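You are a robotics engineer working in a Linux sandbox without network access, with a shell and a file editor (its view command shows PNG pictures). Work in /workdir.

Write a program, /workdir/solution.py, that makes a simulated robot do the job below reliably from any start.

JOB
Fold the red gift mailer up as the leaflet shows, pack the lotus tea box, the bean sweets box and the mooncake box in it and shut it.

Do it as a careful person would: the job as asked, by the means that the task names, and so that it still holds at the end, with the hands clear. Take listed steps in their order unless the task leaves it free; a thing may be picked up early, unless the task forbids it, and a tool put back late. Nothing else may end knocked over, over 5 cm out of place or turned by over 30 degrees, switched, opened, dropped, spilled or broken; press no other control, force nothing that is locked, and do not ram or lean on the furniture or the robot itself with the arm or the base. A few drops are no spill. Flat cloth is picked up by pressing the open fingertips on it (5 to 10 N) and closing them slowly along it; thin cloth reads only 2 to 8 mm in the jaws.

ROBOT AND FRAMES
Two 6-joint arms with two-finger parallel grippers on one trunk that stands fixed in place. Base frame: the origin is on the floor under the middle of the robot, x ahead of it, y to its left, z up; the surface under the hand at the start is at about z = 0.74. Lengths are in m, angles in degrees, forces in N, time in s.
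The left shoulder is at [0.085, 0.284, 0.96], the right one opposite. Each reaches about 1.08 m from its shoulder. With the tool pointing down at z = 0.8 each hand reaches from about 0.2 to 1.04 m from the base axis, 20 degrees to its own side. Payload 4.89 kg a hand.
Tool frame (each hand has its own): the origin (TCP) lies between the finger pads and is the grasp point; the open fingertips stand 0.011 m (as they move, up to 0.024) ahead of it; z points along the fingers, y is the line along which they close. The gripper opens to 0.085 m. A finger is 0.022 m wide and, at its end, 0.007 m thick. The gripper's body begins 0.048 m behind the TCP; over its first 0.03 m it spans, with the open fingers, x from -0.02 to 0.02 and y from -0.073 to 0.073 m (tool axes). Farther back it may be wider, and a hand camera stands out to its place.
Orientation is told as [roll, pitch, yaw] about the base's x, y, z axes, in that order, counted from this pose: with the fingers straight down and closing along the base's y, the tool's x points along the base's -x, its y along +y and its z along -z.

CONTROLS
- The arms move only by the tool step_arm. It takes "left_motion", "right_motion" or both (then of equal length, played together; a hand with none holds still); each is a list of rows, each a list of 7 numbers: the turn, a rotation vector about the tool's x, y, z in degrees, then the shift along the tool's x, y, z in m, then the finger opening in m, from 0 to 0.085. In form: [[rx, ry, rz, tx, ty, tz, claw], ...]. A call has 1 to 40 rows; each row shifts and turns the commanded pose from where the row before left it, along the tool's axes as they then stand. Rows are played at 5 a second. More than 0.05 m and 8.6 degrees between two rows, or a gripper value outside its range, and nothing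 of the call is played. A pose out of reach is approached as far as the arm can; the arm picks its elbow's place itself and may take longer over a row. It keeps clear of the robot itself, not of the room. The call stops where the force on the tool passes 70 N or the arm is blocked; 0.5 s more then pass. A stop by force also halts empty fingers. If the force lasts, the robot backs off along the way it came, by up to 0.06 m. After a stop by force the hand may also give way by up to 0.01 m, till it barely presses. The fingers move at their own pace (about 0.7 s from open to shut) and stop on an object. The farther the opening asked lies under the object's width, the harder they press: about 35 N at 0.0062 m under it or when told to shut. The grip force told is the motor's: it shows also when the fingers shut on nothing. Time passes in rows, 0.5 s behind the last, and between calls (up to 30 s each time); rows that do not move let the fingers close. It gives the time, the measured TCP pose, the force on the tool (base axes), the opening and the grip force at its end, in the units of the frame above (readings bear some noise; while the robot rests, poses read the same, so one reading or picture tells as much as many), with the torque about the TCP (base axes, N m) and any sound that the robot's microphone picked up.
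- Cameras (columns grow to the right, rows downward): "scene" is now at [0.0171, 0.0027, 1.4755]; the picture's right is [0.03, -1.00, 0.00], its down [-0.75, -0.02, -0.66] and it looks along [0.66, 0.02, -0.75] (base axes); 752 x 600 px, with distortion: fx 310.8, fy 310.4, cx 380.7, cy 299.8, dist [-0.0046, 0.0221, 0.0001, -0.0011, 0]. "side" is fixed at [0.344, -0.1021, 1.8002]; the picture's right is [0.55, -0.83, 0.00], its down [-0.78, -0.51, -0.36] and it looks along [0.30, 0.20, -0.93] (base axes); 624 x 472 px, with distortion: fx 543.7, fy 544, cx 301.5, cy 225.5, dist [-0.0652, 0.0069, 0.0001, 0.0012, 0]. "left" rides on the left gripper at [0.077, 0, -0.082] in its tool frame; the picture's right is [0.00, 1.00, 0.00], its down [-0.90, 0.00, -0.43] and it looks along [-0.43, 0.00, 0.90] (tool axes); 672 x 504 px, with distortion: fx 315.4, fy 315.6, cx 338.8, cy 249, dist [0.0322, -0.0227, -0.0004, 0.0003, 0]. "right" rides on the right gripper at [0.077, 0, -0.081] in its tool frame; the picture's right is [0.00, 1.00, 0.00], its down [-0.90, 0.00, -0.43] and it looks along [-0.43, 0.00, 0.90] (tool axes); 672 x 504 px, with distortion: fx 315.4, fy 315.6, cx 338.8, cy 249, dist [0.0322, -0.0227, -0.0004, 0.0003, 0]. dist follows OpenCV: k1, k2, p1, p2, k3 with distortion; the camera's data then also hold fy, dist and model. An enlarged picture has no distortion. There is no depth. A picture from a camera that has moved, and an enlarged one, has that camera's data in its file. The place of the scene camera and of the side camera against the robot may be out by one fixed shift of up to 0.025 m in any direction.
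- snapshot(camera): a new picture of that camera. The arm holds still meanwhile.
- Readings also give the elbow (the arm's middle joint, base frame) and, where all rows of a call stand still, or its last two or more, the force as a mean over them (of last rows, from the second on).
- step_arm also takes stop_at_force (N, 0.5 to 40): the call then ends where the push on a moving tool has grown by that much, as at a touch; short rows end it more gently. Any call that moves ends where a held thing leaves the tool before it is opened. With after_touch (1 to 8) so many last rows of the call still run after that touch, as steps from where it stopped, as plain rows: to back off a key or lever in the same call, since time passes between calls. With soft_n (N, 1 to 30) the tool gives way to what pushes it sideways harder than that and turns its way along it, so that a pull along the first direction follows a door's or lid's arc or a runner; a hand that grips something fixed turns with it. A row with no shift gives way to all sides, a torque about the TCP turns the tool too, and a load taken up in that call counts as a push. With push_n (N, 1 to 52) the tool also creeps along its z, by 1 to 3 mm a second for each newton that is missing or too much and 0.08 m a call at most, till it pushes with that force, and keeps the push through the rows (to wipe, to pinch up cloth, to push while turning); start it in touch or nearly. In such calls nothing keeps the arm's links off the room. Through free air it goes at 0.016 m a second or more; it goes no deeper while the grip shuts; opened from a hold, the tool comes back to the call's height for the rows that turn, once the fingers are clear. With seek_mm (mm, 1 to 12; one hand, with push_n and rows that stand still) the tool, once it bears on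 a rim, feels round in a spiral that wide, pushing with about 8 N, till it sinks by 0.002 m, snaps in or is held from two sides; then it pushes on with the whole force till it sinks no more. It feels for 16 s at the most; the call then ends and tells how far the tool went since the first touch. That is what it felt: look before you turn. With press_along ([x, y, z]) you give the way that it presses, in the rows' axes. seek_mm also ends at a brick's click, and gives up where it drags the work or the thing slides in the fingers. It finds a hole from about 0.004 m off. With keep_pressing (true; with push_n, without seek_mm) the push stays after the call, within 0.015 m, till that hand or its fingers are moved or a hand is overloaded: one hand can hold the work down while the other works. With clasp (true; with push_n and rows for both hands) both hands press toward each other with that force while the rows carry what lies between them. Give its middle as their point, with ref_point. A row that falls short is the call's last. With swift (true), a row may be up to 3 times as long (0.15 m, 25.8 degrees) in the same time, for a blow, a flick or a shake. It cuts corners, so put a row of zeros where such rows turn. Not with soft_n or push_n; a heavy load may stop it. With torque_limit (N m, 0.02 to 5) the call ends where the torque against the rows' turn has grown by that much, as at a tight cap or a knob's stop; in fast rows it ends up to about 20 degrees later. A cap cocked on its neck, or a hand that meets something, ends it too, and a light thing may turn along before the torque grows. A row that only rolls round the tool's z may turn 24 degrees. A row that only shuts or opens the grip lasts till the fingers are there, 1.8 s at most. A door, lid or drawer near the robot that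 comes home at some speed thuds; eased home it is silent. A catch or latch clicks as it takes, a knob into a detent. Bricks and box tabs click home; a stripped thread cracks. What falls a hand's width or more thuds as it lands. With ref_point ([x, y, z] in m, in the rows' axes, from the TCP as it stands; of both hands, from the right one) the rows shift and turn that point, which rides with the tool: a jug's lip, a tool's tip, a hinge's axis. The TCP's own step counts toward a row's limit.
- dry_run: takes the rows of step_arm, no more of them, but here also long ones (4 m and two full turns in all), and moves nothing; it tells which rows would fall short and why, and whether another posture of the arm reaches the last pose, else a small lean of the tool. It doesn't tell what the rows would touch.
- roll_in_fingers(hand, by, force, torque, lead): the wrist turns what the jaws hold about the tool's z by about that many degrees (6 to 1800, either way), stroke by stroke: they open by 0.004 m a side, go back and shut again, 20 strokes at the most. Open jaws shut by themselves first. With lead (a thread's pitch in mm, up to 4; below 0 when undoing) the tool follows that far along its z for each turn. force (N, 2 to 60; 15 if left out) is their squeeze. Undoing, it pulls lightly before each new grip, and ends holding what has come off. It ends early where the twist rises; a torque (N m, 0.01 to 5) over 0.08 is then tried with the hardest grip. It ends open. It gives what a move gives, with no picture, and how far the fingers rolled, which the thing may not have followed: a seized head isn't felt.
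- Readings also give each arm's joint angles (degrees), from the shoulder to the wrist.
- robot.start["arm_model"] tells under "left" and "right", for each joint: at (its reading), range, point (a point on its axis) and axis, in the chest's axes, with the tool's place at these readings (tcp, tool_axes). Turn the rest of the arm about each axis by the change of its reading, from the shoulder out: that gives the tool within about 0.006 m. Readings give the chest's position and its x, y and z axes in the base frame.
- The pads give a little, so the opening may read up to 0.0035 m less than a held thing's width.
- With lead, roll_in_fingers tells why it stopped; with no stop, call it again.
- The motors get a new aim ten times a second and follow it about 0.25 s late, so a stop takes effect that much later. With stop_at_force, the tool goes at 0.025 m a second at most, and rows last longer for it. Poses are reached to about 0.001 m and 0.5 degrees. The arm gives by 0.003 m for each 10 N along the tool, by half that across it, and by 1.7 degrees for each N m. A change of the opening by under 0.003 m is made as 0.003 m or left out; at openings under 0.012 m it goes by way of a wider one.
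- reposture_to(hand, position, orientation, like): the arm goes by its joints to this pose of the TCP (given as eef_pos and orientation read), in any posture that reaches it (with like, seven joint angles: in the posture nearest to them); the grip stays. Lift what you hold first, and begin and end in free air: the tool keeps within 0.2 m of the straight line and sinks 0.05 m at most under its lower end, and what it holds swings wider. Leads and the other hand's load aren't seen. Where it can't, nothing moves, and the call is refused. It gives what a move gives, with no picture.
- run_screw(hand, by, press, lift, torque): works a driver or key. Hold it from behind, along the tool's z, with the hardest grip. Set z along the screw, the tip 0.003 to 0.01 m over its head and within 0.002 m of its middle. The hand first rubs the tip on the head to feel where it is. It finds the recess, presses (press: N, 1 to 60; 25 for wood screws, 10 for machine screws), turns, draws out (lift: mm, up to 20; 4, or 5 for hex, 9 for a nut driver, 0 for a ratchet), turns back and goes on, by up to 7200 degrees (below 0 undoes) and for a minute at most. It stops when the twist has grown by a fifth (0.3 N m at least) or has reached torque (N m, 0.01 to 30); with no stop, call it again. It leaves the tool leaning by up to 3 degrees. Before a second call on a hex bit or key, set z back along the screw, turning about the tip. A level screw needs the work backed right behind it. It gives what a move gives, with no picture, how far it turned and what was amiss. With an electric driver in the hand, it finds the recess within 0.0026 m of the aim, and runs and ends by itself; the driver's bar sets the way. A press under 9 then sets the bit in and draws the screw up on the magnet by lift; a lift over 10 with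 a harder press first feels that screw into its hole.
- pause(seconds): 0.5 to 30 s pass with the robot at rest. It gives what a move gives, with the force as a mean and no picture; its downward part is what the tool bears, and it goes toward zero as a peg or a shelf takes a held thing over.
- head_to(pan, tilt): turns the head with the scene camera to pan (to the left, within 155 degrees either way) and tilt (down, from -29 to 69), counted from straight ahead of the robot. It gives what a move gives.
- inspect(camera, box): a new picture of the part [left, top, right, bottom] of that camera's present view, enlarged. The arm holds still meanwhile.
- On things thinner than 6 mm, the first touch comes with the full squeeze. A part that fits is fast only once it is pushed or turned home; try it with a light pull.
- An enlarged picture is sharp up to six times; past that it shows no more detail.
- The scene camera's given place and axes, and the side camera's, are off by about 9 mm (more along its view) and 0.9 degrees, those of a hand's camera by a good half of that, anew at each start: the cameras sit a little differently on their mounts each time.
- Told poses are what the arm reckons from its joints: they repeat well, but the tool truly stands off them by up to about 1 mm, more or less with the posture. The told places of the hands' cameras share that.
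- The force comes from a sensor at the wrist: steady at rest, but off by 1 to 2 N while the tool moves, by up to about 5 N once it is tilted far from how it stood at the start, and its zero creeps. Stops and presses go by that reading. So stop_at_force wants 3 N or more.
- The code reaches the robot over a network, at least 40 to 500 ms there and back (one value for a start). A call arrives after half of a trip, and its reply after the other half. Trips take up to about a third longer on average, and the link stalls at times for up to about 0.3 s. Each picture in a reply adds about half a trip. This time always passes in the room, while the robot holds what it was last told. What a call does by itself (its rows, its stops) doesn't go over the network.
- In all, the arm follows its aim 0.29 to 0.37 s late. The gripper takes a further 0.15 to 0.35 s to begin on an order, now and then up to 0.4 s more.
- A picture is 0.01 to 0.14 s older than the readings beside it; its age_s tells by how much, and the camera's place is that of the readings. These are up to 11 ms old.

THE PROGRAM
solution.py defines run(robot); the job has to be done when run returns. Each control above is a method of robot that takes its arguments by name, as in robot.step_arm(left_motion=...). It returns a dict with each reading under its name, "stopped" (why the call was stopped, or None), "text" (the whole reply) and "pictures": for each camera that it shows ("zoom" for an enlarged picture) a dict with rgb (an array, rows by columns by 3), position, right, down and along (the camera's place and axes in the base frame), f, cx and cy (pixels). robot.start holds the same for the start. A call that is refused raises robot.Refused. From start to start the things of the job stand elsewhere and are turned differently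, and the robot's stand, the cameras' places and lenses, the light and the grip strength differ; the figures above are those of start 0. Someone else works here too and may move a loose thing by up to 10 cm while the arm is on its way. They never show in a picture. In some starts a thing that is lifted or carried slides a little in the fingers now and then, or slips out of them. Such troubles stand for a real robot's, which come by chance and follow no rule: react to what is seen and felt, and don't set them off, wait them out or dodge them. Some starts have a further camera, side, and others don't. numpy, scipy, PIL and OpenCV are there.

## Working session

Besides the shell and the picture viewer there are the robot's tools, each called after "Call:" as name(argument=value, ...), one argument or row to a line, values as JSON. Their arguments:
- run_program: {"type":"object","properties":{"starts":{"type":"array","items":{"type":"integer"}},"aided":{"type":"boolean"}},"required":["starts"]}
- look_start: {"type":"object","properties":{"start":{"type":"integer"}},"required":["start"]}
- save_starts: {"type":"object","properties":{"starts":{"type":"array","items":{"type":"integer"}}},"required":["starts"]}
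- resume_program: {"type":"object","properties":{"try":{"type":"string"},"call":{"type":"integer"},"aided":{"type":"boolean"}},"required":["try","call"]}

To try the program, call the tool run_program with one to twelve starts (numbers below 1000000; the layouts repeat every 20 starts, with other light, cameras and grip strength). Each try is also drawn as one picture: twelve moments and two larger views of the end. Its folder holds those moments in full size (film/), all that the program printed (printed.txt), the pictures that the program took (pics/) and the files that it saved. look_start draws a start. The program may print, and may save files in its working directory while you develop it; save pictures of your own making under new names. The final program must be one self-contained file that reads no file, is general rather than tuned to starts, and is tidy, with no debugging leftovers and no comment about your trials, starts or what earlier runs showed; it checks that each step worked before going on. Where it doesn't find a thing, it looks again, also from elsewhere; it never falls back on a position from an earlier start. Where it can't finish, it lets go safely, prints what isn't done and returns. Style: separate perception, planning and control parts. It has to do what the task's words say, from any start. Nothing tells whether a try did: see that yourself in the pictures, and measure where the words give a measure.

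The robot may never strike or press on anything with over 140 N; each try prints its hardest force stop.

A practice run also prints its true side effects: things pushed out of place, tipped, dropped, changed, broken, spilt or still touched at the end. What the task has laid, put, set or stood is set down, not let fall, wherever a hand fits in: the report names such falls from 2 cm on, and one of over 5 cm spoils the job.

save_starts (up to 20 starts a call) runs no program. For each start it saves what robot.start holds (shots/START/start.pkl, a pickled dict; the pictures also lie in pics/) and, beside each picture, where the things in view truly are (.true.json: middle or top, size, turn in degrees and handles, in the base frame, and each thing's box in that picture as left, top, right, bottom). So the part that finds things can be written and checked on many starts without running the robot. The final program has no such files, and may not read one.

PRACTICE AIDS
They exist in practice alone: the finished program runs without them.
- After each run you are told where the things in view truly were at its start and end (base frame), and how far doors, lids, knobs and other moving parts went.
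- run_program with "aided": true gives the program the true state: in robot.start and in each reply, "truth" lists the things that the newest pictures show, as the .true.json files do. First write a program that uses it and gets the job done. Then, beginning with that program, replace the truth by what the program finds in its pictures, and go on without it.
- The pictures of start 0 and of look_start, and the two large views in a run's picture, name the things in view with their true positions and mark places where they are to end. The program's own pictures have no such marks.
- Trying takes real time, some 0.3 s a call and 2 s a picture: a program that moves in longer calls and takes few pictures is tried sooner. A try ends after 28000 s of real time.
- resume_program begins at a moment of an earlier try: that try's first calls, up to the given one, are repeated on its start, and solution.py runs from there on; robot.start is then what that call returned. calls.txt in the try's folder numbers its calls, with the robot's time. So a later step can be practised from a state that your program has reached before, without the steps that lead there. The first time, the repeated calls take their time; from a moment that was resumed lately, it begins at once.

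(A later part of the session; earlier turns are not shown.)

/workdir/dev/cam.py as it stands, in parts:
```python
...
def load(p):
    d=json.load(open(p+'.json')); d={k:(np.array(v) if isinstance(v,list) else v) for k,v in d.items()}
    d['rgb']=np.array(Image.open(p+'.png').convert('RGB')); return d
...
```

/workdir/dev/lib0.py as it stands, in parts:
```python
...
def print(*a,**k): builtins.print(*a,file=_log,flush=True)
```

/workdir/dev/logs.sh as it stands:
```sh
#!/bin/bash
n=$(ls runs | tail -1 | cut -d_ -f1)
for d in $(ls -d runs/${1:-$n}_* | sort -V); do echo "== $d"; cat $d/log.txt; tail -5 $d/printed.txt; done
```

Call:
run_program(
  starts=[3,23,12,32],
  aided=true,
)

```text
start 3: the program ran to its end; ended at 56 s after 18 calls; force stops 0; side effects: gift box is still touched; picture: runs/011_start3/film.png
truly, at the start (base frame, m): red gift mailer middle [0.767, -0.094, 0.741], turned 11.0 degrees; lotus tea box middle [0.609, -0.331, 0.75], turned -130.0 degrees; red gift mailer inside top [0.766, -0.09, 0.743], turned 11.0 degrees; bean sweets box middle [0.853, 0.269, 0.749], turned 175.0 degrees; mooncake box middle [0.99, 0.284, 0.751], turned 171.0 degrees; red gift mailer left inner wall middle [0.576, -0.129, 0.741], turned to 0.0 degrees (shut 90.0, open 0.0); red gift mailer left wall top middle [0.61, -0.123, 0.741], turned to 0.0 degrees (shut 90.0, open 0.0); red gift mailer left outer wall middle [0.644, -0.117, 0.741], turned to -0.0 degrees (shut 90.0, open 0.0); red gift mailer left front ear middle [0.67, -0.2, 0.741], turned to -0.0 degrees (shut 90.0, open 0.0); red gift mailer left back ear middle [0.638, -0.03, 0.741], turned to 0.0 degrees (shut 90.0, open 0.0); red gift mailer tuck flap middle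 [0.72, 0.159, 0.741], turned to -0.0 degrees (shut 90.0, open 0.0); red gift mailer left lid wing middle [0.632, 0.059, 0.741], turned to 0.0 degrees (shut 90.0, open 0.0); red gift mailer front wall middle [0.783, -0.18, 0.741], turned to 0.0 degrees (shut 90.0, open 0.0); red gift mailer lid middle [0.735, 0.078, 0.741], turned to -0.0 degrees (shut 90.0, open 0.0); red gift mailer back wall middle [0.751, -0.007, 0.741], turned to -0.0 degrees (shut 90.0, open 0.0); red gift mailer right lid wing middle [0.839, 0.097, 0.741], turned to 0.0 degrees (shut 90.0, open 0.0)
truly, at the end (base frame, m): red gift mailer middle [0.64, -0.022, 0.741], turned 5.0 degrees; lotus tea box middle [0.609, -0.331, 0.75], turned -130.0 degrees; red gift mailer inside top [0.64, -0.018, 0.743], turned 5.0 degrees; bean sweets box middle [0.853, 0.269, 0.749], turned 175.0 degrees; mooncake box middle [0.99, 0.284, 0.751], turned 171.0 degrees; red gift mailer right front ear middle [0.763, -0.098, 0.742], turned to 0.0 degrees (shut 90.0, open 0.0); red gift mailer front wall middle [0.649, -0.109, 0.741], turned to 0.0 degrees (shut 90.0, open 0.0); red gift mailer right outer wall middle [0.765, -0.01, 0.742], turned to 0.0 degrees (shut 90.0, open 0.0); red gift mailer left wall top middle [0.535, -0.032, 0.807], turned to 23.6 degrees (shut 90.0, open 0.0); red gift mailer left inner wall middle [0.542, -0.031, 0.84], turned to 1.5 degrees (shut 90.0, open 0.0); red gift mailer right wall top middle [0.8, -0.007, 0.742], turned to -0.0 degrees (shut 90.0, open 0.0); red gift mailer left outer wall middle [0.541, -0.031, 0.772], turned to 77.5 degrees (shut 90.0, open 0.0); red gift mailer right back ear middle [0.747, 0.075, 0.742], turned to 0.0 degrees (shut 90.0, open 0.0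); red gift mailer back wall middle [0.632, 0.066, 0.741], turned to -0.0 degrees (shut 90.0, open 0.0); red gift mailer left back ear middle [0.518, 0.054, 0.742], turned to 0.0 degrees (shut 90.0, open 0.0); red gift mailer right inner wall middle [0.834, -0.004, 0.742], turned to -0.0 degrees (shut 90.0, open 0.0)
truly, parts that move: red gift mailer left inner wall turns from 90 (shut) to 0 (open) degrees: 0 at the start, 0 to 12.6 on the way, 1.5 at the end; red gift mailer left wall top turns from 90 (shut) to 0 (open) degrees: 0 at the start, 0 to 51.1 on the way, 23.6 at the end; red gift mailer left outer wall turns from 90 (shut) to 0 (open) degrees: -0 at the start, -0 to 141.6 on the way, 77.5 at the end; red gift mailer left front ear turns from 90 (shut) to 0 (open) degrees: -0 at the start, -0 to -0 on the way, 0 at the end; red gift mailer left back ear turns from 90 (shut) to 0 (open) degrees: 0 at the start, 0 to 0 on the way, 0 at the end; red gift mailer tuck flap turns from 90 (shut) to 0 (open) degrees: -0 at the start, -0 to -0 on the way, -0 at the end; red gift mailer left lid wing turns from 90 (shut) to 0 (open) degrees: 0 at the start, 0 to 0 on the way, 0 at the end; red gift mailer front wall turns from 90 (shut) to 0 (open) degrees: 0 at the start, 0 to 0 on the way, 0 at the end

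start 23: the program ran to its end; ended at 52 s after 16 calls; force stops 0; side effects: gift box is still touched; picture: runs/011_start23/film.png
truly, at the start (base frame, m): red gift mailer middle [0.767, -0.094, 0.741], turned 11.0 degrees; lotus tea box middle [0.609, -0.331, 0.75], turned -130.0 degrees; red gift mailer inside top [0.766, -0.09, 0.743], turned 11.0 degrees; bean sweets box middle [0.853, 0.269, 0.749], turned 175.0 degrees; mooncake box middle [0.99, 0.284, 0.751], turned 171.0 degrees; red gift mailer left inner wall middle [0.576, -0.129, 0.741], turned to 0.0 degrees (shut 90.0, open 0.0); red gift mailer left wall top middle [0.61, -0.123, 0.741], turned to 0.0 degrees (shut 90.0, open 0.0); red gift mailer left front ear middle [0.67, -0.2, 0.741], turned to -0.0 degrees (shut 90.0, open 0.0); red gift mailer left outer wall middle [0.644, -0.117, 0.741], turned to -0.0 degrees (shut 90.0, open 0.0); red gift mailer tuck flap middle [0.72, 0.159, 0.741], turned to -0.0 degrees (shut 90.0, open 0.0); red gift mailer left back ear middle [0.638, -0.03, 0.741], turned to 0.0 degrees (shut 90.0, open 0.0); red gift mailer left lid wing middle [0.632, 0.059, 0.741], turned to 0.0 degrees (shut 90.0, open 0.0); red gift mailer front wall middle [0.783, -0.18, 0.741], turned to 0.0 degrees (shut 90.0, open 0.0); red gift mailer lid middle [0.735, 0.078, 0.741], turned to -0.0 degrees (shut 90.0, open 0.0); red gift mailer back wall middle [0.751, -0.007, 0.741], turned to -0.0 degrees (shut 90.0, open 0.0); red gift mailer right lid wing middle [0.839, 0.097, 0.741], turned to 0.0 degrees (shut 90.0, open 0.0)
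truly, at the end (base frame, m): red gift mailer middle [0.636, -0.02, 0.741], turned 4.0 degrees; lotus tea box middle [0.609, -0.331, 0.75], turned -130.0 degrees; red gift mailer inside top [0.636, -0.016, 0.743], turned 4.0 degrees; bean sweets box middle [0.853, 0.269, 0.749], turned 175.0 degrees; mooncake box middle [0.99, 0.284, 0.751], turned 171.0 degrees; red gift mailer right front ear middle [0.757, -0.099, 0.742], turned to 0.0 degrees (shut 90.0, open 0.0); red gift mailer front wall middle [0.642, -0.108, 0.742], turned to 0.0 degrees (shut 90.0, open 0.0); red gift mailer right outer wall middle [0.761, -0.012, 0.741], turned to 0.0 degrees (shut 90.0, open 0.0); red gift mailer left inner wall middle [0.511, -0.029, 0.837], turned to 1.4 degrees (shut 90.0, open 0.0); red gift mailer left wall top middle [0.521, -0.028, 0.804], turned to 1.4 degrees (shut 90.0, open 0.0); red gift mailer right wall top middle [0.796, -0.009, 0.742], turned to 0.0 degrees (shut 90.0, open 0.0); red gift mailer left outer wall middle [0.533, -0.027, 0.771], turned to 70.5 degrees (shut 90.0, open 0.0); red gift mailer right back ear middle [0.745, 0.074, 0.742], turned to 0.0 degrees (shut 90.0, open 0.0); red gift mailer back wall middle [0.63, 0.068, 0.741], turned to -0.0 degrees (shut 90.0, open 0.0); red gift mailer left back ear middle [0.516, 0.058, 0.742], turned to 0.0 degrees (shut 90.0, open 0.0); red gift mailer right inner wall middle [0.83, -0.007, 0.742], turned to -0.0 degrees (shut 90.0, open 0.0)
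truly, parts that move: red gift mailer left inner wall turns from 90 (shut) to 0 (open) degrees: 0 at the start, 0 to 5.5 on the way, 1.4 at the end; red gift mailer left wall top turns from 90 (shut) to 0 (open) degrees: 0 at the start, 0 to 6.1 on the way, 1.4 at the end; red gift mailer left front ear turns from 90 (shut) to 0 (open) degrees: -0 at the start, -0 to -0 on the way, 0 at the end; red gift mailer left outer wall turns from 90 (shut) to 0 (open) degrees: -0 at the start, -0 to 123.6 on the way, 70.5 at the end; red gift mailer tuck flap turns from 90 (shut) to 0 (open) degrees: -0 at the start, -0 to -0 on the way, -0 at the end; red gift mailer left back ear turns from 90 (shut) to 0 (open) degrees: 0 at the start, 0 to 0 on the way, 0 at the end; red gift mailer left lid wing turns from 90 (shut) to 0 (open) degrees: 0 at the start, 0 to 0 on the way, 0 at the end; red gift mailer front wall turns from 90 (shut) to 0 (open) degrees: 0 at the start, 0 to 0 on the way, 0 at the end

start 12: the program ran to its end; ended at 56 s after 20 calls; force stops 0; side effects: gift box is still touched; picture: runs/011_start12/film.png
truly, at the start (base frame, m): red gift mailer middle [0.658, -0.091, 0.741], turned -73.0 degrees; lotus tea box middle [0.686, -0.438, 0.75], turned -148.0 degrees; red gift mailer inside top [0.662, -0.09, 0.743], turned -73.0 degrees; bean sweets box middle [0.82, 0.186, 0.749], turned -111.0 degrees; mooncake box middle [0.626, 0.294, 0.751], turned -142.0 degrees; red gift mailer right inner wall middle [0.715, -0.276, 0.741], turned to 0.0 degrees (shut 90.0, open 0.0); red gift mailer right wall top middle [0.705, -0.244, 0.741], turned to 0.0 degrees (shut 90.0, open 0.0); red gift mailer left inner wall middle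 [0.6, 0.094, 0.741], turned to 0.0 degrees (shut 90.0, open 0.0); red gift mailer right front ear middle [0.609, -0.226, 0.741], turned to -0.0 degrees (shut 90.0, open 0.0); red gift mailer right outer wall middle [0.695, -0.21, 0.741], turned to -0.0 degrees (shut 90.0, open 0.0); red gift mailer left wall top middle [0.61, 0.062, 0.741], turned to 0.0 degrees (shut 90.0, open 0.0); red gift mailer left outer wall middle [0.621, 0.028, 0.741], turned to -0.0 degrees (shut 90.0, open 0.0); red gift mailer right back ear middle [0.775, -0.175, 0.741], turned to 0.0 degrees (shut 90.0, open 0.0); red gift mailer left front ear middle [0.541, -0.007, 0.741], turned to -0.0 degrees (shut 90.0, open 0.0); red gift mailer left back ear middle [0.706, 0.045, 0.741], turned to 0.0 degrees (shut 90.0, open 0.0); red gift mailer front wall middle [0.574, -0.117, 0.741], turned to 0.0 degrees (shut 90.0, open 0.0)
truly, at the end (base frame, m): red gift mailer middle [0.583, -0.028, 0.741], turned -78.0 degrees; lotus tea box middle [0.686, -0.438, 0.75], turned -148.0 degrees; red gift mailer inside top [0.587, -0.027, 0.743], turned -78.0 degrees; bean sweets box middle [0.82, 0.186, 0.749], turned -111.0 degrees; mooncake box middle [0.626, 0.294, 0.751], turned -142.0 degrees; red gift mailer front wall middle [0.518, -0.042, 0.771], turned to 72.0 degrees (shut 90.0, open 0.0); red gift mailer back wall middle [0.669, -0.01, 0.741], turned to 0.0 degrees (shut 90.0, open 0.0); red gift mailer right back ear middle [0.692, -0.122, 0.742], turned to 0.0 degrees (shut 90.0, open 0.0); red gift mailer right outer wall middle [0.609, -0.15, 0.742], turned to 0.0 degrees (shut 90.0, open 0.0); red gift mailer left front ear middle [0.494, 0.07, 0.77], turned to -1.2 degrees (shut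 90.0, open 0.0); red gift mailer right wall top middle [0.616, -0.184, 0.742], turned to -0.0 degrees (shut 90.0, open 0.0); red gift mailer right front ear middle [0.542, -0.155, 0.77], turned to -1.2 degrees (shut 90.0, open 0.0); red gift mailer lid middle [0.753, 0.009, 0.741], turned to -0.0 degrees (shut 90.0, open 0.0); red gift mailer right lid wing middle [0.776, -0.094, 0.742], turned to 0.0 degrees (shut 90.0, open 0.0); red gift mailer right inner wall middle [0.624, -0.218, 0.742], turned to -0.0 degrees (shut 90.0, open 0.0); red gift mailer left outer wall middle [0.556, 0.094, 0.742], turned to -0.0 degrees (shut 90.0, open 0.0)
truly, parts that move: red gift mailer right inner wall turns from 90 (shut) to 0 (open) degrees: 0 at the start, 0 to 0 on the way, -0 at the end; red gift mailer right wall top turns from 90 (shut) to 0 (open) degrees: 0 at the start, 0 to 0 on the way, -0 at the end; red gift mailer left inner wall turns from 90 (shut) to 0 (open) degrees: 0 at the start, 0 to 0 on the way, 0 at the end; red gift mailer right front ear turns from 90 (shut) to 0 (open) degrees: -0 at the start, -6 to -0 on the way, -1.2 at the end; red gift mailer right outer wall turns from 90 (shut) to 0 (open) degrees: -0 at the start, -0 to -0 on the way, 0 at the end; red gift mailer left wall top turns from 90 (shut) to 0 (open) degrees: 0 at the start, 0 to 0 on the way, 0 at the end; red gift mailer left outer wall turns from 90 (shut) to 0 (open) degrees: -0 at the start, -0 to -0 on the way, -0 at the end; red gift mailer right back ear turns from 90 (shut) to 0 (open) degrees: 0 at the start, 0 to 0 on the way, 0 at the end

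start 32: the program ran to its end; ended at 63 s after 18 calls; force stops 0; side effects: gift box is still touched; picture: runs/011_start32/film.png
truly, at the start (base frame, m): red gift mailer middle [0.658, -0.091, 0.741], turned -73.0 degrees; lotus tea box middle [0.686, -0.439, 0.75], turned -148.0 degrees; red gift mailer inside top [0.662, -0.09, 0.743], turned -73.0 degrees; bean sweets box middle [0.82, 0.185, 0.749], turned -111.0 degrees; mooncake box middle [0.626, 0.294, 0.751], turned -142.0 degrees; red gift mailer right front ear middle [0.609, -0.227, 0.741], turned to -0.0 degrees (shut 90.0, open 0.0); red gift mailer right inner wall middle [0.715, -0.277, 0.741], turned to 0.0 degrees (shut 90.0, open 0.0); red gift mailer right wall top middle [0.705, -0.244, 0.741], turned to 0.0 degrees (shut 90.0, open 0.0); red gift mailer right outer wall middle [0.695, -0.211, 0.741], turned to -0.0 degrees (shut 90.0, open 0.0); red gift mailer front wall middle [0.574, -0.117, 0.741], turned to 0.0 degrees (shut 90.0, open 0.0); red gift mailer right back ear middle [0.775, -0.175, 0.741], turned to 0.0 degrees (shut 90.0, open 0.0); red gift mailer left inner wall middle [0.6, 0.094, 0.741], turned to 0.0 degrees (shut 90.0, open 0.0); red gift mailer left lid wing middle [0.794, 0.061, 0.741], turned to 0.0 degrees (shut 90.0, open 0.0); red gift mailer left back ear middle [0.707, 0.044, 0.741], turned to 0.0 degrees (shut 90.0, open 0.0); red gift mailer left wall top middle [0.61, 0.062, 0.741], turned to 0.0 degrees (shut 90.0, open 0.0); red gift mailer left outer wall middle [0.621, 0.028, 0.741], turned to -0.0 degrees (shut 90.0, open 0.0)
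truly, at the end (base frame, m): red gift mailer middle [0.583, -0.028, 0.741], turned -77.0 degrees; lotus tea box middle [0.686, -0.439, 0.75], turned -148.0 degrees; red gift mailer inside top [0.587, -0.027, 0.743], turned -77.0 degrees; bean sweets box middle [0.82, 0.185, 0.749], turned -111.0 degrees; mooncake box middle [0.626, 0.294, 0.751], turned -142.0 degrees; red gift mailer front wall middle [0.514, -0.044, 0.769], turned to 62.7 degrees (shut 90.0, open 0.0); red gift mailer back wall middle [0.669, -0.008, 0.741], turned to 0.0 degrees (shut 90.0, open 0.0); red gift mailer right back ear middle [0.694, -0.12, 0.742], turned to 0.0 degrees (shut 90.0, open 0.0); red gift mailer right outer wall middle [0.611, -0.15, 0.742], turned to 0.0 degrees (shut 90.0, open 0.0); red gift mailer left front ear middle [0.489, 0.068, 0.768], turned to 0.0 degrees (shut 90.0, open 0.0); red gift mailer right wall top middle [0.619, -0.184, 0.742], turned to -0.0 degrees (shut 90.0, open 0.0); red gift mailer right front ear middle [0.541, -0.156, 0.768], turned to 0.0 degrees (shut 90.0, open 0.0); red gift mailer lid middle [0.753, 0.011, 0.741], turned to -0.0 degrees (shut 90.0, open 0.0); red gift mailer right lid wing middle [0.777, -0.091, 0.742], turned to 0.0 degrees (shut 90.0, open 0.0); red gift mailer right inner wall middle [0.627, -0.217, 0.742], turned to 0.0 degrees (shut 90.0, open 0.0); red gift mailer left outer wall middle [0.555, 0.094, 0.742], turned to -0.0 degrees (shut 90.0, open 0.0)
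truly, parts that move: red gift mailer right front ear turns from 90 (shut) to 0 (open) degrees: -0 at the start, -0 to -0 on the way, 0 at the end; red gift mailer right inner wall turns from 90 (shut) to 0 (open) degrees: 0 at the start, 0 to 0 on the way, 0 at the end; red gift mailer right wall top turns from 90 (shut) to 0 (open) degrees: 0 at the start, 0 to 0 on the way, -0 at the end; red gift mailer right outer wall turns from 90 (shut) to 0 (open) degrees: -0 at the start, -0 to -0 on the way, 0 at the end; red gift mailer front wall turns from 90 (shut) to 0 (open) degrees: 0 at the start, 0 to 107.5 on the way, 62.7 at the end; red gift mailer right back ear turns from 90 (shut) to 0 (open) degrees: 0 at the start, 0 to 0 on the way, 0 at the end; red gift mailer left inner wall turns from 90 (shut) to 0 (open) degrees: 0 at the start, 0 to 0 on the way, -0 at the end; red gift mailer left lid wing turns from 90 (shut) to 0 (open) degrees: 0 at the start, 0 to 0 on the way, 0 at the end
```

```bash
cd /workdir; dev/logs.sh | cut -c1-260
```

```text
== runs/011_start3
press t4.8/12 | l [-127.0, 346.0, 275.5] F[-0.0, -0.2, 0.0] | r [0.0, 0.0, 2.7] F[-3.4, -0.5, 9.9]  [0.0, 0.0, 1.0] 11.0 0 {}
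slid t8.8/38 | l [-126.9, 345.9, 275.5] F[-0.1, -0.3, 0.3] | r [-131.9, 111.2, 2.8] F[1.2, -2.6, 10.6]  [-111.0, 94.0, 1.0] 5.0 0 {}
up t10.1/43 | l [-42.0, 248.0, 275.4] F[-0.6, 0.2, 0.0] | r [-24.7, 14.8, 29.2] F[0.2, 0.2, 0.0]  [0.0, 0.0, 2.0] 5.0 0 {}
near t18.4/71 | l [-223.7, 15.0, -13.5] F[-1.9, 0.3, -1.5] | r [49.6, -30.0, 6.3] F[-6.2, -0.6, 18.9]  [0.0, 0.0, 1.0] 5.0 0 {'lwt': 0.6, 'low': 1.9}
fold50 t21.5/86 | l [-175.7, 14.9, 80.6] F[-2.4, 0.6, -1.9] | r [49.8, -30.0, 6.3] F[-5.7, -0.9, 18.7]  [0.0, 0.0, 1.0] 5.0 0 {'liw': 7.2, 'lwt': 8.0, 'low': 43.7}
rel5 t23.6/96 | l [-215.3, 15.1, 2.0] F[-1.6, 0.4, -0.5] | r [49.9, -30.1, 6.3] F[-5.7, -0.8, 18.7]  [0.0, 0.0, 1.0] 5.0 0 {'liw': 1.3, 'lwt': 1.3, 'low': 19.1}
fold95 t26.6/110 | l [-91.4, 14.6, 106.4] F[-2.4, 0.4, -1.4] | r [50.0, -30.0, 6.3] F[-5.8, -0.8, 18.3]  [0.0, 0.0, 1.0] 5.0 0 {'liw': 4.9, 'lwt': 5.9, 'low': 91.1}
rel25 t29.3/126 | l [-204.8, 14.7, 40.7] F[-1.9, 0.3, -1.4] | r [50.0, -30.0, 6.3] F[-5.5, -0.5, 18.5]  [0.0, 0.0, 1.0] 5.0 0 {'liw': 1.4, 'lwt': 1.3, 'low': 42.9}
fold125 t32.5/144 | l [-35.0, 14.9, 85.9] F[-2.5, 0.1, -1.4] | r [50.1, -30.0, 6.3] F[-5.5, -0.7, 18.4]  [0.0, 0.0, 1.0] 5.0 0 {'liw': 3.5, 'lwt': 4.2, 'low': 123.0}
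rel35 t35.5/157 | l [-195.2, 15.0, 58.2] F[-1.4, 0.4, -1.3] | r [50.1, -30.0, 6.3] F[-4.9, -0.7, 18.4]  [0.0, 0.0, 1.0] 5.0 0 {'liw': 1.4, 'lwt': 1.4, 'low': 60.3}
fold145 t39.0/171 | l [-7.5, 14.6, 58.5] F[-4.1, 0.3, 0.4] | r [50.3, -29.9, 6.3] F[-5.0, -0.6, 18.5]  [0.0, 0.0, 1.0] 5.0 0 {'liw': 9.4, 'lwt': 12.7, 'low': 141.6}
rel45 t42.2/187 | l [-182.6, 14.9, 73.2] F[-0.7, 0.1, -1.2] | r [50.3, -29.9, 6.3] F[-4.8, -0.5, 18.4]  [0.0, 0.0, 1.0] 5.0 0 {'liw': 1.5, 'lwt': 1.4, 'low': 71.9}
fold160 t45.6/211 | l [6.7, 15.0, 31.6] F[-1.6, -0.5, 0.8] | r [50.4, -29.9, 6.3] F[-4.8, -0.5, 18.3]  [0.0, 0.0, 1.0] 5.0 0 {'liw': 12.6, 'lwt': 51.1, 'low': 141.1}
rel50 t49.1/233 | l [-174.7, 14.7, 79.9] F[-1.3, 0.6, -1.3] | r [50.4, -29.8, 6.3] F[-4.5, -0.5, 17.8]  [0.0, 0.0, 1.0] 5.0 0 {'lwt': 23.6, 'liw': 1.5, 'low': 77.5}
pause t55.9/270 | l [-174.7, 14.6, 79.8] F[-1.6, 0.6, -1.1] | r [50.5, -29.8, 6.3] F[-4.4, -0.3, 18.2]  [0.0, 0.0, 1.0] 5.0 0 {'lwt': 23.6, 'liw': 1.5, 'low': 77.5}
== runs/011_start12
press t4.3/11 | l [-337.9, -4.7, 245.5] F[-0.6, -0.1, -0.5] | r [0.2, -0.2, 2.1] F[0.7, -2.0, 9.5]  [0.0, 0.0, 1.0] -73.0 0 {}
slid t7.3/30 | l [-337.9, -4.7, 245.4] F[-0.4, -0.2, -0.5] | r [-93.0, -65.9, 2.2] F[3.1, 1.7, 7.6]  [-76.0, -52.0, 1.0] -75.0 0 {}
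slid t8.4/36 | l [-337.8, -4.7, 245.4] F[-0.2, -0.1, -0.6] | r [-100.0, -73.4, 2.1] F[2.4, 1.5, 9.1]  [-81.0, -58.0, 1.0] -75.0 0 {}
up t9.6/39 | l [-257.9, 45.2, 245.4] F[-0.4, 0.2, -0.8] | r [-18.8, -17.3, 30.2] F[0.0, -0.3, 0.2]  [0.0, 0.0, 2.0] -75.0 0 {}
near t17.0/65 | l [-35.7, -120.6, -14.0] F[-0.3, -0.7, 0.6] | r [45.5, -25.0, 7.0] F[1.5, -6.0, 23.0]  [0.0, 0.0, 1.0] -75.0 0 {}
fold45 t19.3/74 | l [-35.3, -103.6, 29.8] F[0.2, -1.2, -3.8] | r [45.7, -24.2, 7.1] F[1.1, -4.2, 22.7]  [0.0, 1.0, 1.0] -76.0 0 {'fw': 43.5}
rel5 t21.5/86 | l [-35.3, -117.3, -3.2] F[0.1, 0.3, 0.9] | r [45.7, -24.2, 7.2] F[0.8, -3.9, 22.4]  [0.0, 1.0, 1.0] -76.0 0 {'fw': 18.9}
fold90 t24.6/99 | l [-34.8, -67.2, 47.2] F[-0.6, -3.9, 1.8] | r [45.6, -23.1, 7.0] F[1.0, -1.5, 20.1]  [1.0, 3.0, 1.0] -76.0 0 {'fw': 84.5}
rel30 t27.1/113 | l [-35.6, -111.0, 18.6] F[0.2, 0.1, 0.7] | r [45.6, -23.1, 7.0] F[1.2, -1.7, 20.6]  [1.0, 3.0, 1.0] -76.0 0 {'fw': 40.9}
fold115 t32.6/138 | l [-35.2, -45.0, 43.3] F[0.5, -3.1, 2.7] | r [45.4, 36.6, 7.1] F[1.2, -2.1, 19.9]  [-1.0, 4.0, 1.0] -78.0 0 {'fw': 105.9}
rel40 t35.5/150 | l [-35.3, -105.6, 26.1] F[-0.2, 0.4, 0.8] | r [45.4, 36.6, 7.1] F[0.8, -1.9, 19.9]  [-1.0, 5.0, 1.0] -78.0 0 {'fw': 52.7}
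fold135 t38.8/164 | l [-34.8, -29.4, 32.9] F[1.4, -2.0, 3.6] | r [45.4, 36.6, 7.1] F[1.0, -1.8, 19.6]  [-1.0, 5.0, 1.0] -78.0 0 {'fw': 126.9}
rel50 t41.9/177 | l [-35.5, -98.8, 32.4] F[0.3, 0.5, 0.7] | r [45.4, 36.6, 7.1] F[1.2, -1.9, 19.8]  [-1.0, 5.0, 1.0] -78.0 0 {'fw': 64.1}
fold150 t45.4/193 | l [-34.9, -23.3, 26.6] F[-2.5, -8.3, 14.9] | r [45.4, 36.6, 7.1] F[1.2, -1.3, 19.0]  [-1.0, 5.0, 1.0] -78.0 0 {'fw': 138.5, 'lfe': -6.0, 'rfe': -6.0}
rel60 t48.8/214 | l [-35.2, -91.8, 37.5] F[0.3, 0.2, 0.8] | r [45.4, 36.7, 7.1] F[1.1, -2.1, 19.5]  [-1.0, 5.0, 1.0] -78.0 0 {'fw': 72.0, 'lfe': -1.2, 'rfe': -1.2}
pause t55.5/246 | l [-35.2, -91.8, 37.5] F[0.1, 0.1, 0.7] | r [45.4, 36.7, 7.1] F[1.0, -1.9, 19.9]  [-1.0, 5.0, 1.0] -78.0 0 {'fw': 72.0, 'lfe': -1.2, 'rfe': -1.2}
== runs/011_start23
press t4.5/12 | l [-74.3, 409.4, 256.4] F[-0.3, 0.3, 0.0] | r [-0.4, -0.2, 2.3] F[-2.8, -1.2, 9.3]  [0.0, 0.0, 1.0] 11.0 0 {}
slid t8.3/37 | l [-74.2, 409.4, 256.3] F[-0.4, -0.0, 0.0] | r [-132.2, 111.2, 2.6] F[0.4, -2.3, 7.6]  [-109.0, 93.0, 1.0] 4.0 0 {}
slid t9.4/43 | l [-74.2, 409.4, 256.3] F[-0.4, 0.1, 0.2] | r [-139.2, 117.2, 2.4] F[1.7, -2.5, 6.3]  [-115.0, 97.0, 1.0] 4.0 0 {}
up t10.5/47 | l [2.2, 315.4, 256.1] F[-0.2, 0.5, -0.2] | r [-28.7, 18.5, 29.7] F[-0.2, -0.2, -0.2]  [0.0, 0.0, 1.0] 4.0 0 {}
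near t18.6/76 | l [-223.7, 15.4, -13.4] F[-0.5, 0.3, 0.7] | r [49.0, -30.5, 5.9] F[-6.0, -1.2, 17.4]  [0.0, 0.0, 1.0] 4.0 0 {'liw': 0.5, 'lwt': 0.7, 'low': 2.0}
fold125 t22.1/97 | l [-35.4, 15.1, 86.8] F[-0.6, 0.2, 1.2] | r [49.1, -30.4, 5.9] F[-5.3, -0.5, 17.5]  [0.0, 1.0, 1.0] 4.0 0 {'liw': 5.5, 'lwt': 6.1, 'low': 120.7}
hold t30.8/136 | l [-35.5, 15.2, 86.8] F[-0.3, 0.6, 1.3] | r [49.4, -30.4, 5.8] F[-4.9, -0.6, 17.1]  [0.0, 1.0, 1.0] 4.0 0 {'liw': 5.3, 'lwt': 5.9, 'low': 120.8}
rel35 t33.7/149 | l [-196.2, 15.3, 58.4] F[0.8, 0.4, 1.0] | r [49.4, -30.4, 5.8] F[-4.2, -0.6, 16.7]  [0.0, 1.0, 1.0] 4.0 0 {'liw': 1.4, 'lwt': 1.4, 'low': 69.4}
fold125 t36.6/162 | l [-35.7, 14.6, 87.0] F[-0.2, 0.6, 1.3] | r [49.4, -30.3, 5.8] F[-4.6, -0.7, 17.6]  [0.0, 1.0, 1.0] 4.0 0 {'liw': 2.2, 'lwt': 2.8, 'low': 123.3}
rel35 t39.5/175 | l [-195.9, 15.2, 58.3] F[0.4, 0.1, 0.8] | r [49.5, -30.3, 5.8] F[-3.9, -0.7, 17.0]  [0.0, 1.0, 1.0] 4.0 0 {'liw': 1.4, 'lwt': 1.4, 'low': 70.1}
fold125 t42.4/191 | l [-35.6, 14.9, 86.8] F[-0.1, -0.3, 1.1] | r [49.5, -30.3, 5.8] F[-4.7, -0.1, 17.4]  [0.0, 1.0, 1.0] 4.0 0 {'liw': 2.2, 'lwt': 2.7, 'low': 123.6}
rel35 t45.2/210 | l [-196.0, 15.7, 58.4] F[0.7, 0.4, 0.9] | r [49.5, -30.3, 5.8] F[-4.1, -0.7, 17.4]  [0.0, 1.0, 1.0] 4.0 0 {'liw': 1.4, 'lwt': 1.4, 'low': 70.5}
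pause t51.9/244 | l [-195.8, 15.5, 58.7] F[0.8, 0.5, 1.3] | r [49.8, -30.4, 5.8] F[-3.6, -0.9, 16.9]  [0.0, 1.0, 1.0] 4.0 0 {'liw': 1.4, 'lwt': 1.4, 'low': 70.5}
== runs/011_start32
press t4.7/17 | l [-393.8, 176.7, 254.5] F[-0.1, 0.1, 0.0] | r [0.2, -0.0, 2.7] F[0.2, -2.8, 10.6]  [0.0, 0.0, 1.0] -73.0 0 {}
slid t7.7/36 | l [-393.8, 176.8, 254.4] F[0.1, 0.2, 0.1] | r [-92.5, -65.2, 2.6] F[3.4, 1.5, 10.0]  [-76.0, -53.0, 1.0] -75.0 0 {}
slid t8.8/44 | l [-393.8, 176.8, 254.4] F[-0.1, -0.1, -0.3] | r [-99.9, -71.7, 2.4] F[3.5, 1.1, 9.2]  [-82.0, -57.0, 1.0] -75.0 0 {}
up t10.0/47 | l [-319.4, 223.3, 254.3] F[0.1, -0.4, -0.1] | r [-17.8, -16.9, 29.9] F[-0.1, -0.2, -0.3]  [0.0, 0.0, 1.0] -75.0 0 {}
near t18.3/77 | l [-34.7, -121.4, -13.0] F[0.7, -2.6, -0.7] | r [45.2, -24.5, 7.5] F[0.6, -6.4, 21.2]  [0.0, 0.0, 1.0] -75.0 0 {'fw': 1.1}
fold90 t21.9/95 | l [-34.7, -67.9, 47.9] F[0.7, -4.5, -0.5] | r [45.2, -23.2, 7.2] F[1.2, -3.4, 19.7]  [1.0, 2.0, 1.0] -76.0 0 {'fw': 84.9}
rel30 t24.4/107 | l [-34.9, -110.3, 19.4] F[0.6, -0.9, -0.6] | r [45.3, -23.1, 7.2] F[1.0, -3.5, 19.8]  [1.0, 2.0, 1.0] -76.0 0 {'fw': 41.3}
fold115 t29.9/135 | l [-34.8, -44.9, 43.2] F[1.3, -3.9, 1.3] | r [45.1, 36.9, 7.3] F[1.4, -4.3, 18.8]  [0.0, 4.0, 1.0] -77.0 0 {'fw': 107.1}
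hold t38.7/176 | l [-35.1, -44.7, 42.3] F[0.7, -3.4, 1.1] | r [45.1, 37.0, 7.3] F[1.2, -4.0, 18.6]  [0.0, 4.0, 1.0] -77.0 0 {'fw': 107.5}
rel40 t41.6/196 | l [-34.6, -105.9, 26.5] F[0.4, -0.5, -0.5] | r [45.1, 37.0, 7.3] F[1.2, -4.0, 18.9]  [0.0, 4.0, 1.0] -77.0 0 {'fw': 62.3}
fold115 t44.6/213 | l [-34.7, -45.1, 42.4] F[1.7, -3.4, -0.1] | r [45.1, 37.0, 7.3] F[1.0, -3.7, 18.9]  [0.0, 4.0, 1.0] -77.0 0 {'fw': 107.0}
hold t53.3/272 | l [-35.0, -44.7, 42.3] F[1.7, -3.4, -0.8] | r [45.1, 37.2, 7.3] F[1.1, -3.4, 18.8]  [0.0, 4.0, 1.0] -77.0 0 {'fw': 107.2}
rel40 t56.2/291 | l [-34.8, -105.9, 26.4] F[0.7, -0.2, -0.3] | r [45.1, 37.2, 7.3] F[0.9, -3.6, 18.8]  [0.0, 4.0, 1.0] -77.0 0 {'fw': 62.7}
pause t63.0/323 | l [-34.8, -105.8, 26.5] F[0.6, -0.2, -0.1] | r [45.1, 37.3, 7.3] F[1.2, -3.3, 18.8]  [0.0, 4.0, 1.0] -77.0 0 {'fw': 62.7}
```

View /workdir/runs/011_start12/film.png

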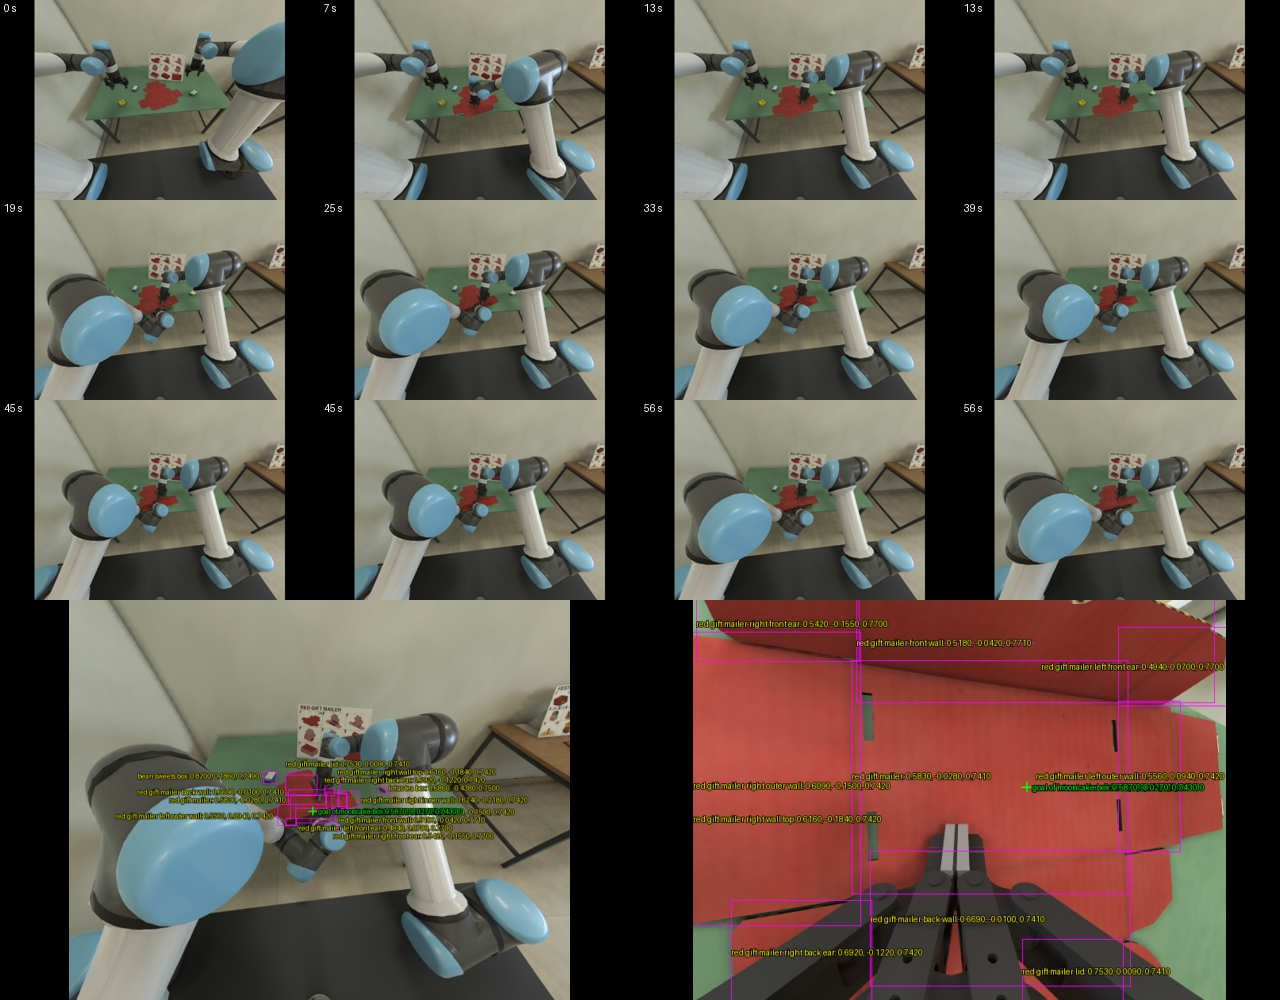

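```bash
cd /workdir; python3 - <<'E'
import json,glob
T={}
for f in glob.glob('shots/1[0-9]/pics/*.true.json'):
    for t in json.load(open(f))['things']: T[t['name']]=t
for n,t in T.items():
    if 'left' in n: continue
    print(n,{k:v for k,v in t.items() if k not in('name','box','centre','yaw')})
E
ls runs/011_start12 runs/011_start12/film; cat runs/011_start12/calls.txt | head -5
```

```text
red gift mailer {'size': [0.186, 0.113, 0.003], 'tilt': 0, 'foot_top_z': [0.74, 0.743]}
lotus tea box {'size': [0.045, 0.08, 0.02], 'tilt': 0, 'foot_top_z': [0.74, 0.76]}
red gift mailer inside {'top': [0.593, 0.002, 0.743], 'size': [0.142, 0.086]}
bean sweets box {'size': [0.04, 0.075, 0.018], 'tilt': 0, 'foot_top_z': [0.74, 0.758]}
mooncake box {'size': [0.052, 0.052, 0.022], 'tilt': 0, 'foot_top_z': [0.74, 0.762]}
red gift mailer right inner wall {'handles': [[0.726, -0.17, 0.741]], 'moves': 'turns', 'axis': [-0.78, -0.63, 0.0], 'pivot': [0.692, -0.127, 0.741], 'now': 0.0, 'shut_open': [90.0, 0.0]}
red gift mailer right wall top {'moves': 'turns', 'axis': [-0.78, -0.63, 0.0], 'pivot': [0.688, -0.122, 0.741], 'now': 0.0, 'shut_open': [90.0, 0.0]}
red gift mailer right back ear {'handles': [[0.739, -0.053, 0.741]], 'moves': 'turns', 'axis': [-0.78, -0.63, 0.0], 'pivot': [0.715, -0.015, 0.741], 'now': 0.0, 'shut_open': [90.0, 0.0]}
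red gift mailer right outer wall {'moves': 'turns', 'axis': [-0.78, -0.63, 0.0], 'pivot': [0.648, -0.073, 0.741], 'now': -0.0, 'shut_open': [90.0, 0.0]}
red gift mailer front wall {'moves': 'turns', 'axis': [-0.63, 0.78, 0.0], 'pivot': [0.546, -0.036, 0.741], 'now': 0.0, 'shut_open': [90.0, 0.0]}
red gift mailer right lid wing {'handles': [[0.496, 0.051, 0.741]], 'moves': 'turns', 'axis': [0.98, 0.18, 0.0], 'pivot': [0.517, 0.008, 0.741], 'now': 0.0, 'shut_open': [90.0, 0.0]}
red gift mailer right front ear {'handles': [[0.61, -0.157, 0.741]], 'moves': 'turns', 'axis': [-0.78, -0.63, 0.0], 'pivot': [0.577, -0.126, 0.741], 'now': -0.0, 'shut_open': [90.0, 0.0]}
red gift mailer tuck flap {'handles': [[0.429, -0.091, 0.741]], 'moves': 'turns', 'axis': [-0.18, 0.98, 0.0], 'pivot': [0.476, -0.083, 0.741], 'now': -0.0, 'shut_open': [90.0, 0.0]}
red gift mailer lid {'moves': 'turns', 'axis': [0.63, -0.78, 0.0], 'pivot': [0.683, 0.075, 0.741], 'now': -0.0, 'shut_open': [90.0, 0.0]}
red gift mailer back wall {'moves': 'turns', 'axis': [-0.18, 0.98, 0.0], 'pivot': [0.646, -0.052, 0.741], 'now': -0.0, 'shut_open': [90.0, 0.0]}
runs/011_start12:
calls.txt
film
film.png
log.txt
pics
printed.txt
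solution.py

runs/011_start12/film:
00_0s.png
01_7s.png
02_13s.png
03_13s.png
04_19s.png
05_25s.png
06_33s.png
07_39s.png
08_45s.png
09_45s.png
10_56s.png
11_56s.png
1 2.8 s step_arm
2 4.3 s step_arm
3 7.3 s step_arm
4 8.4 s step_arm
5 9.6 s step_arm
```

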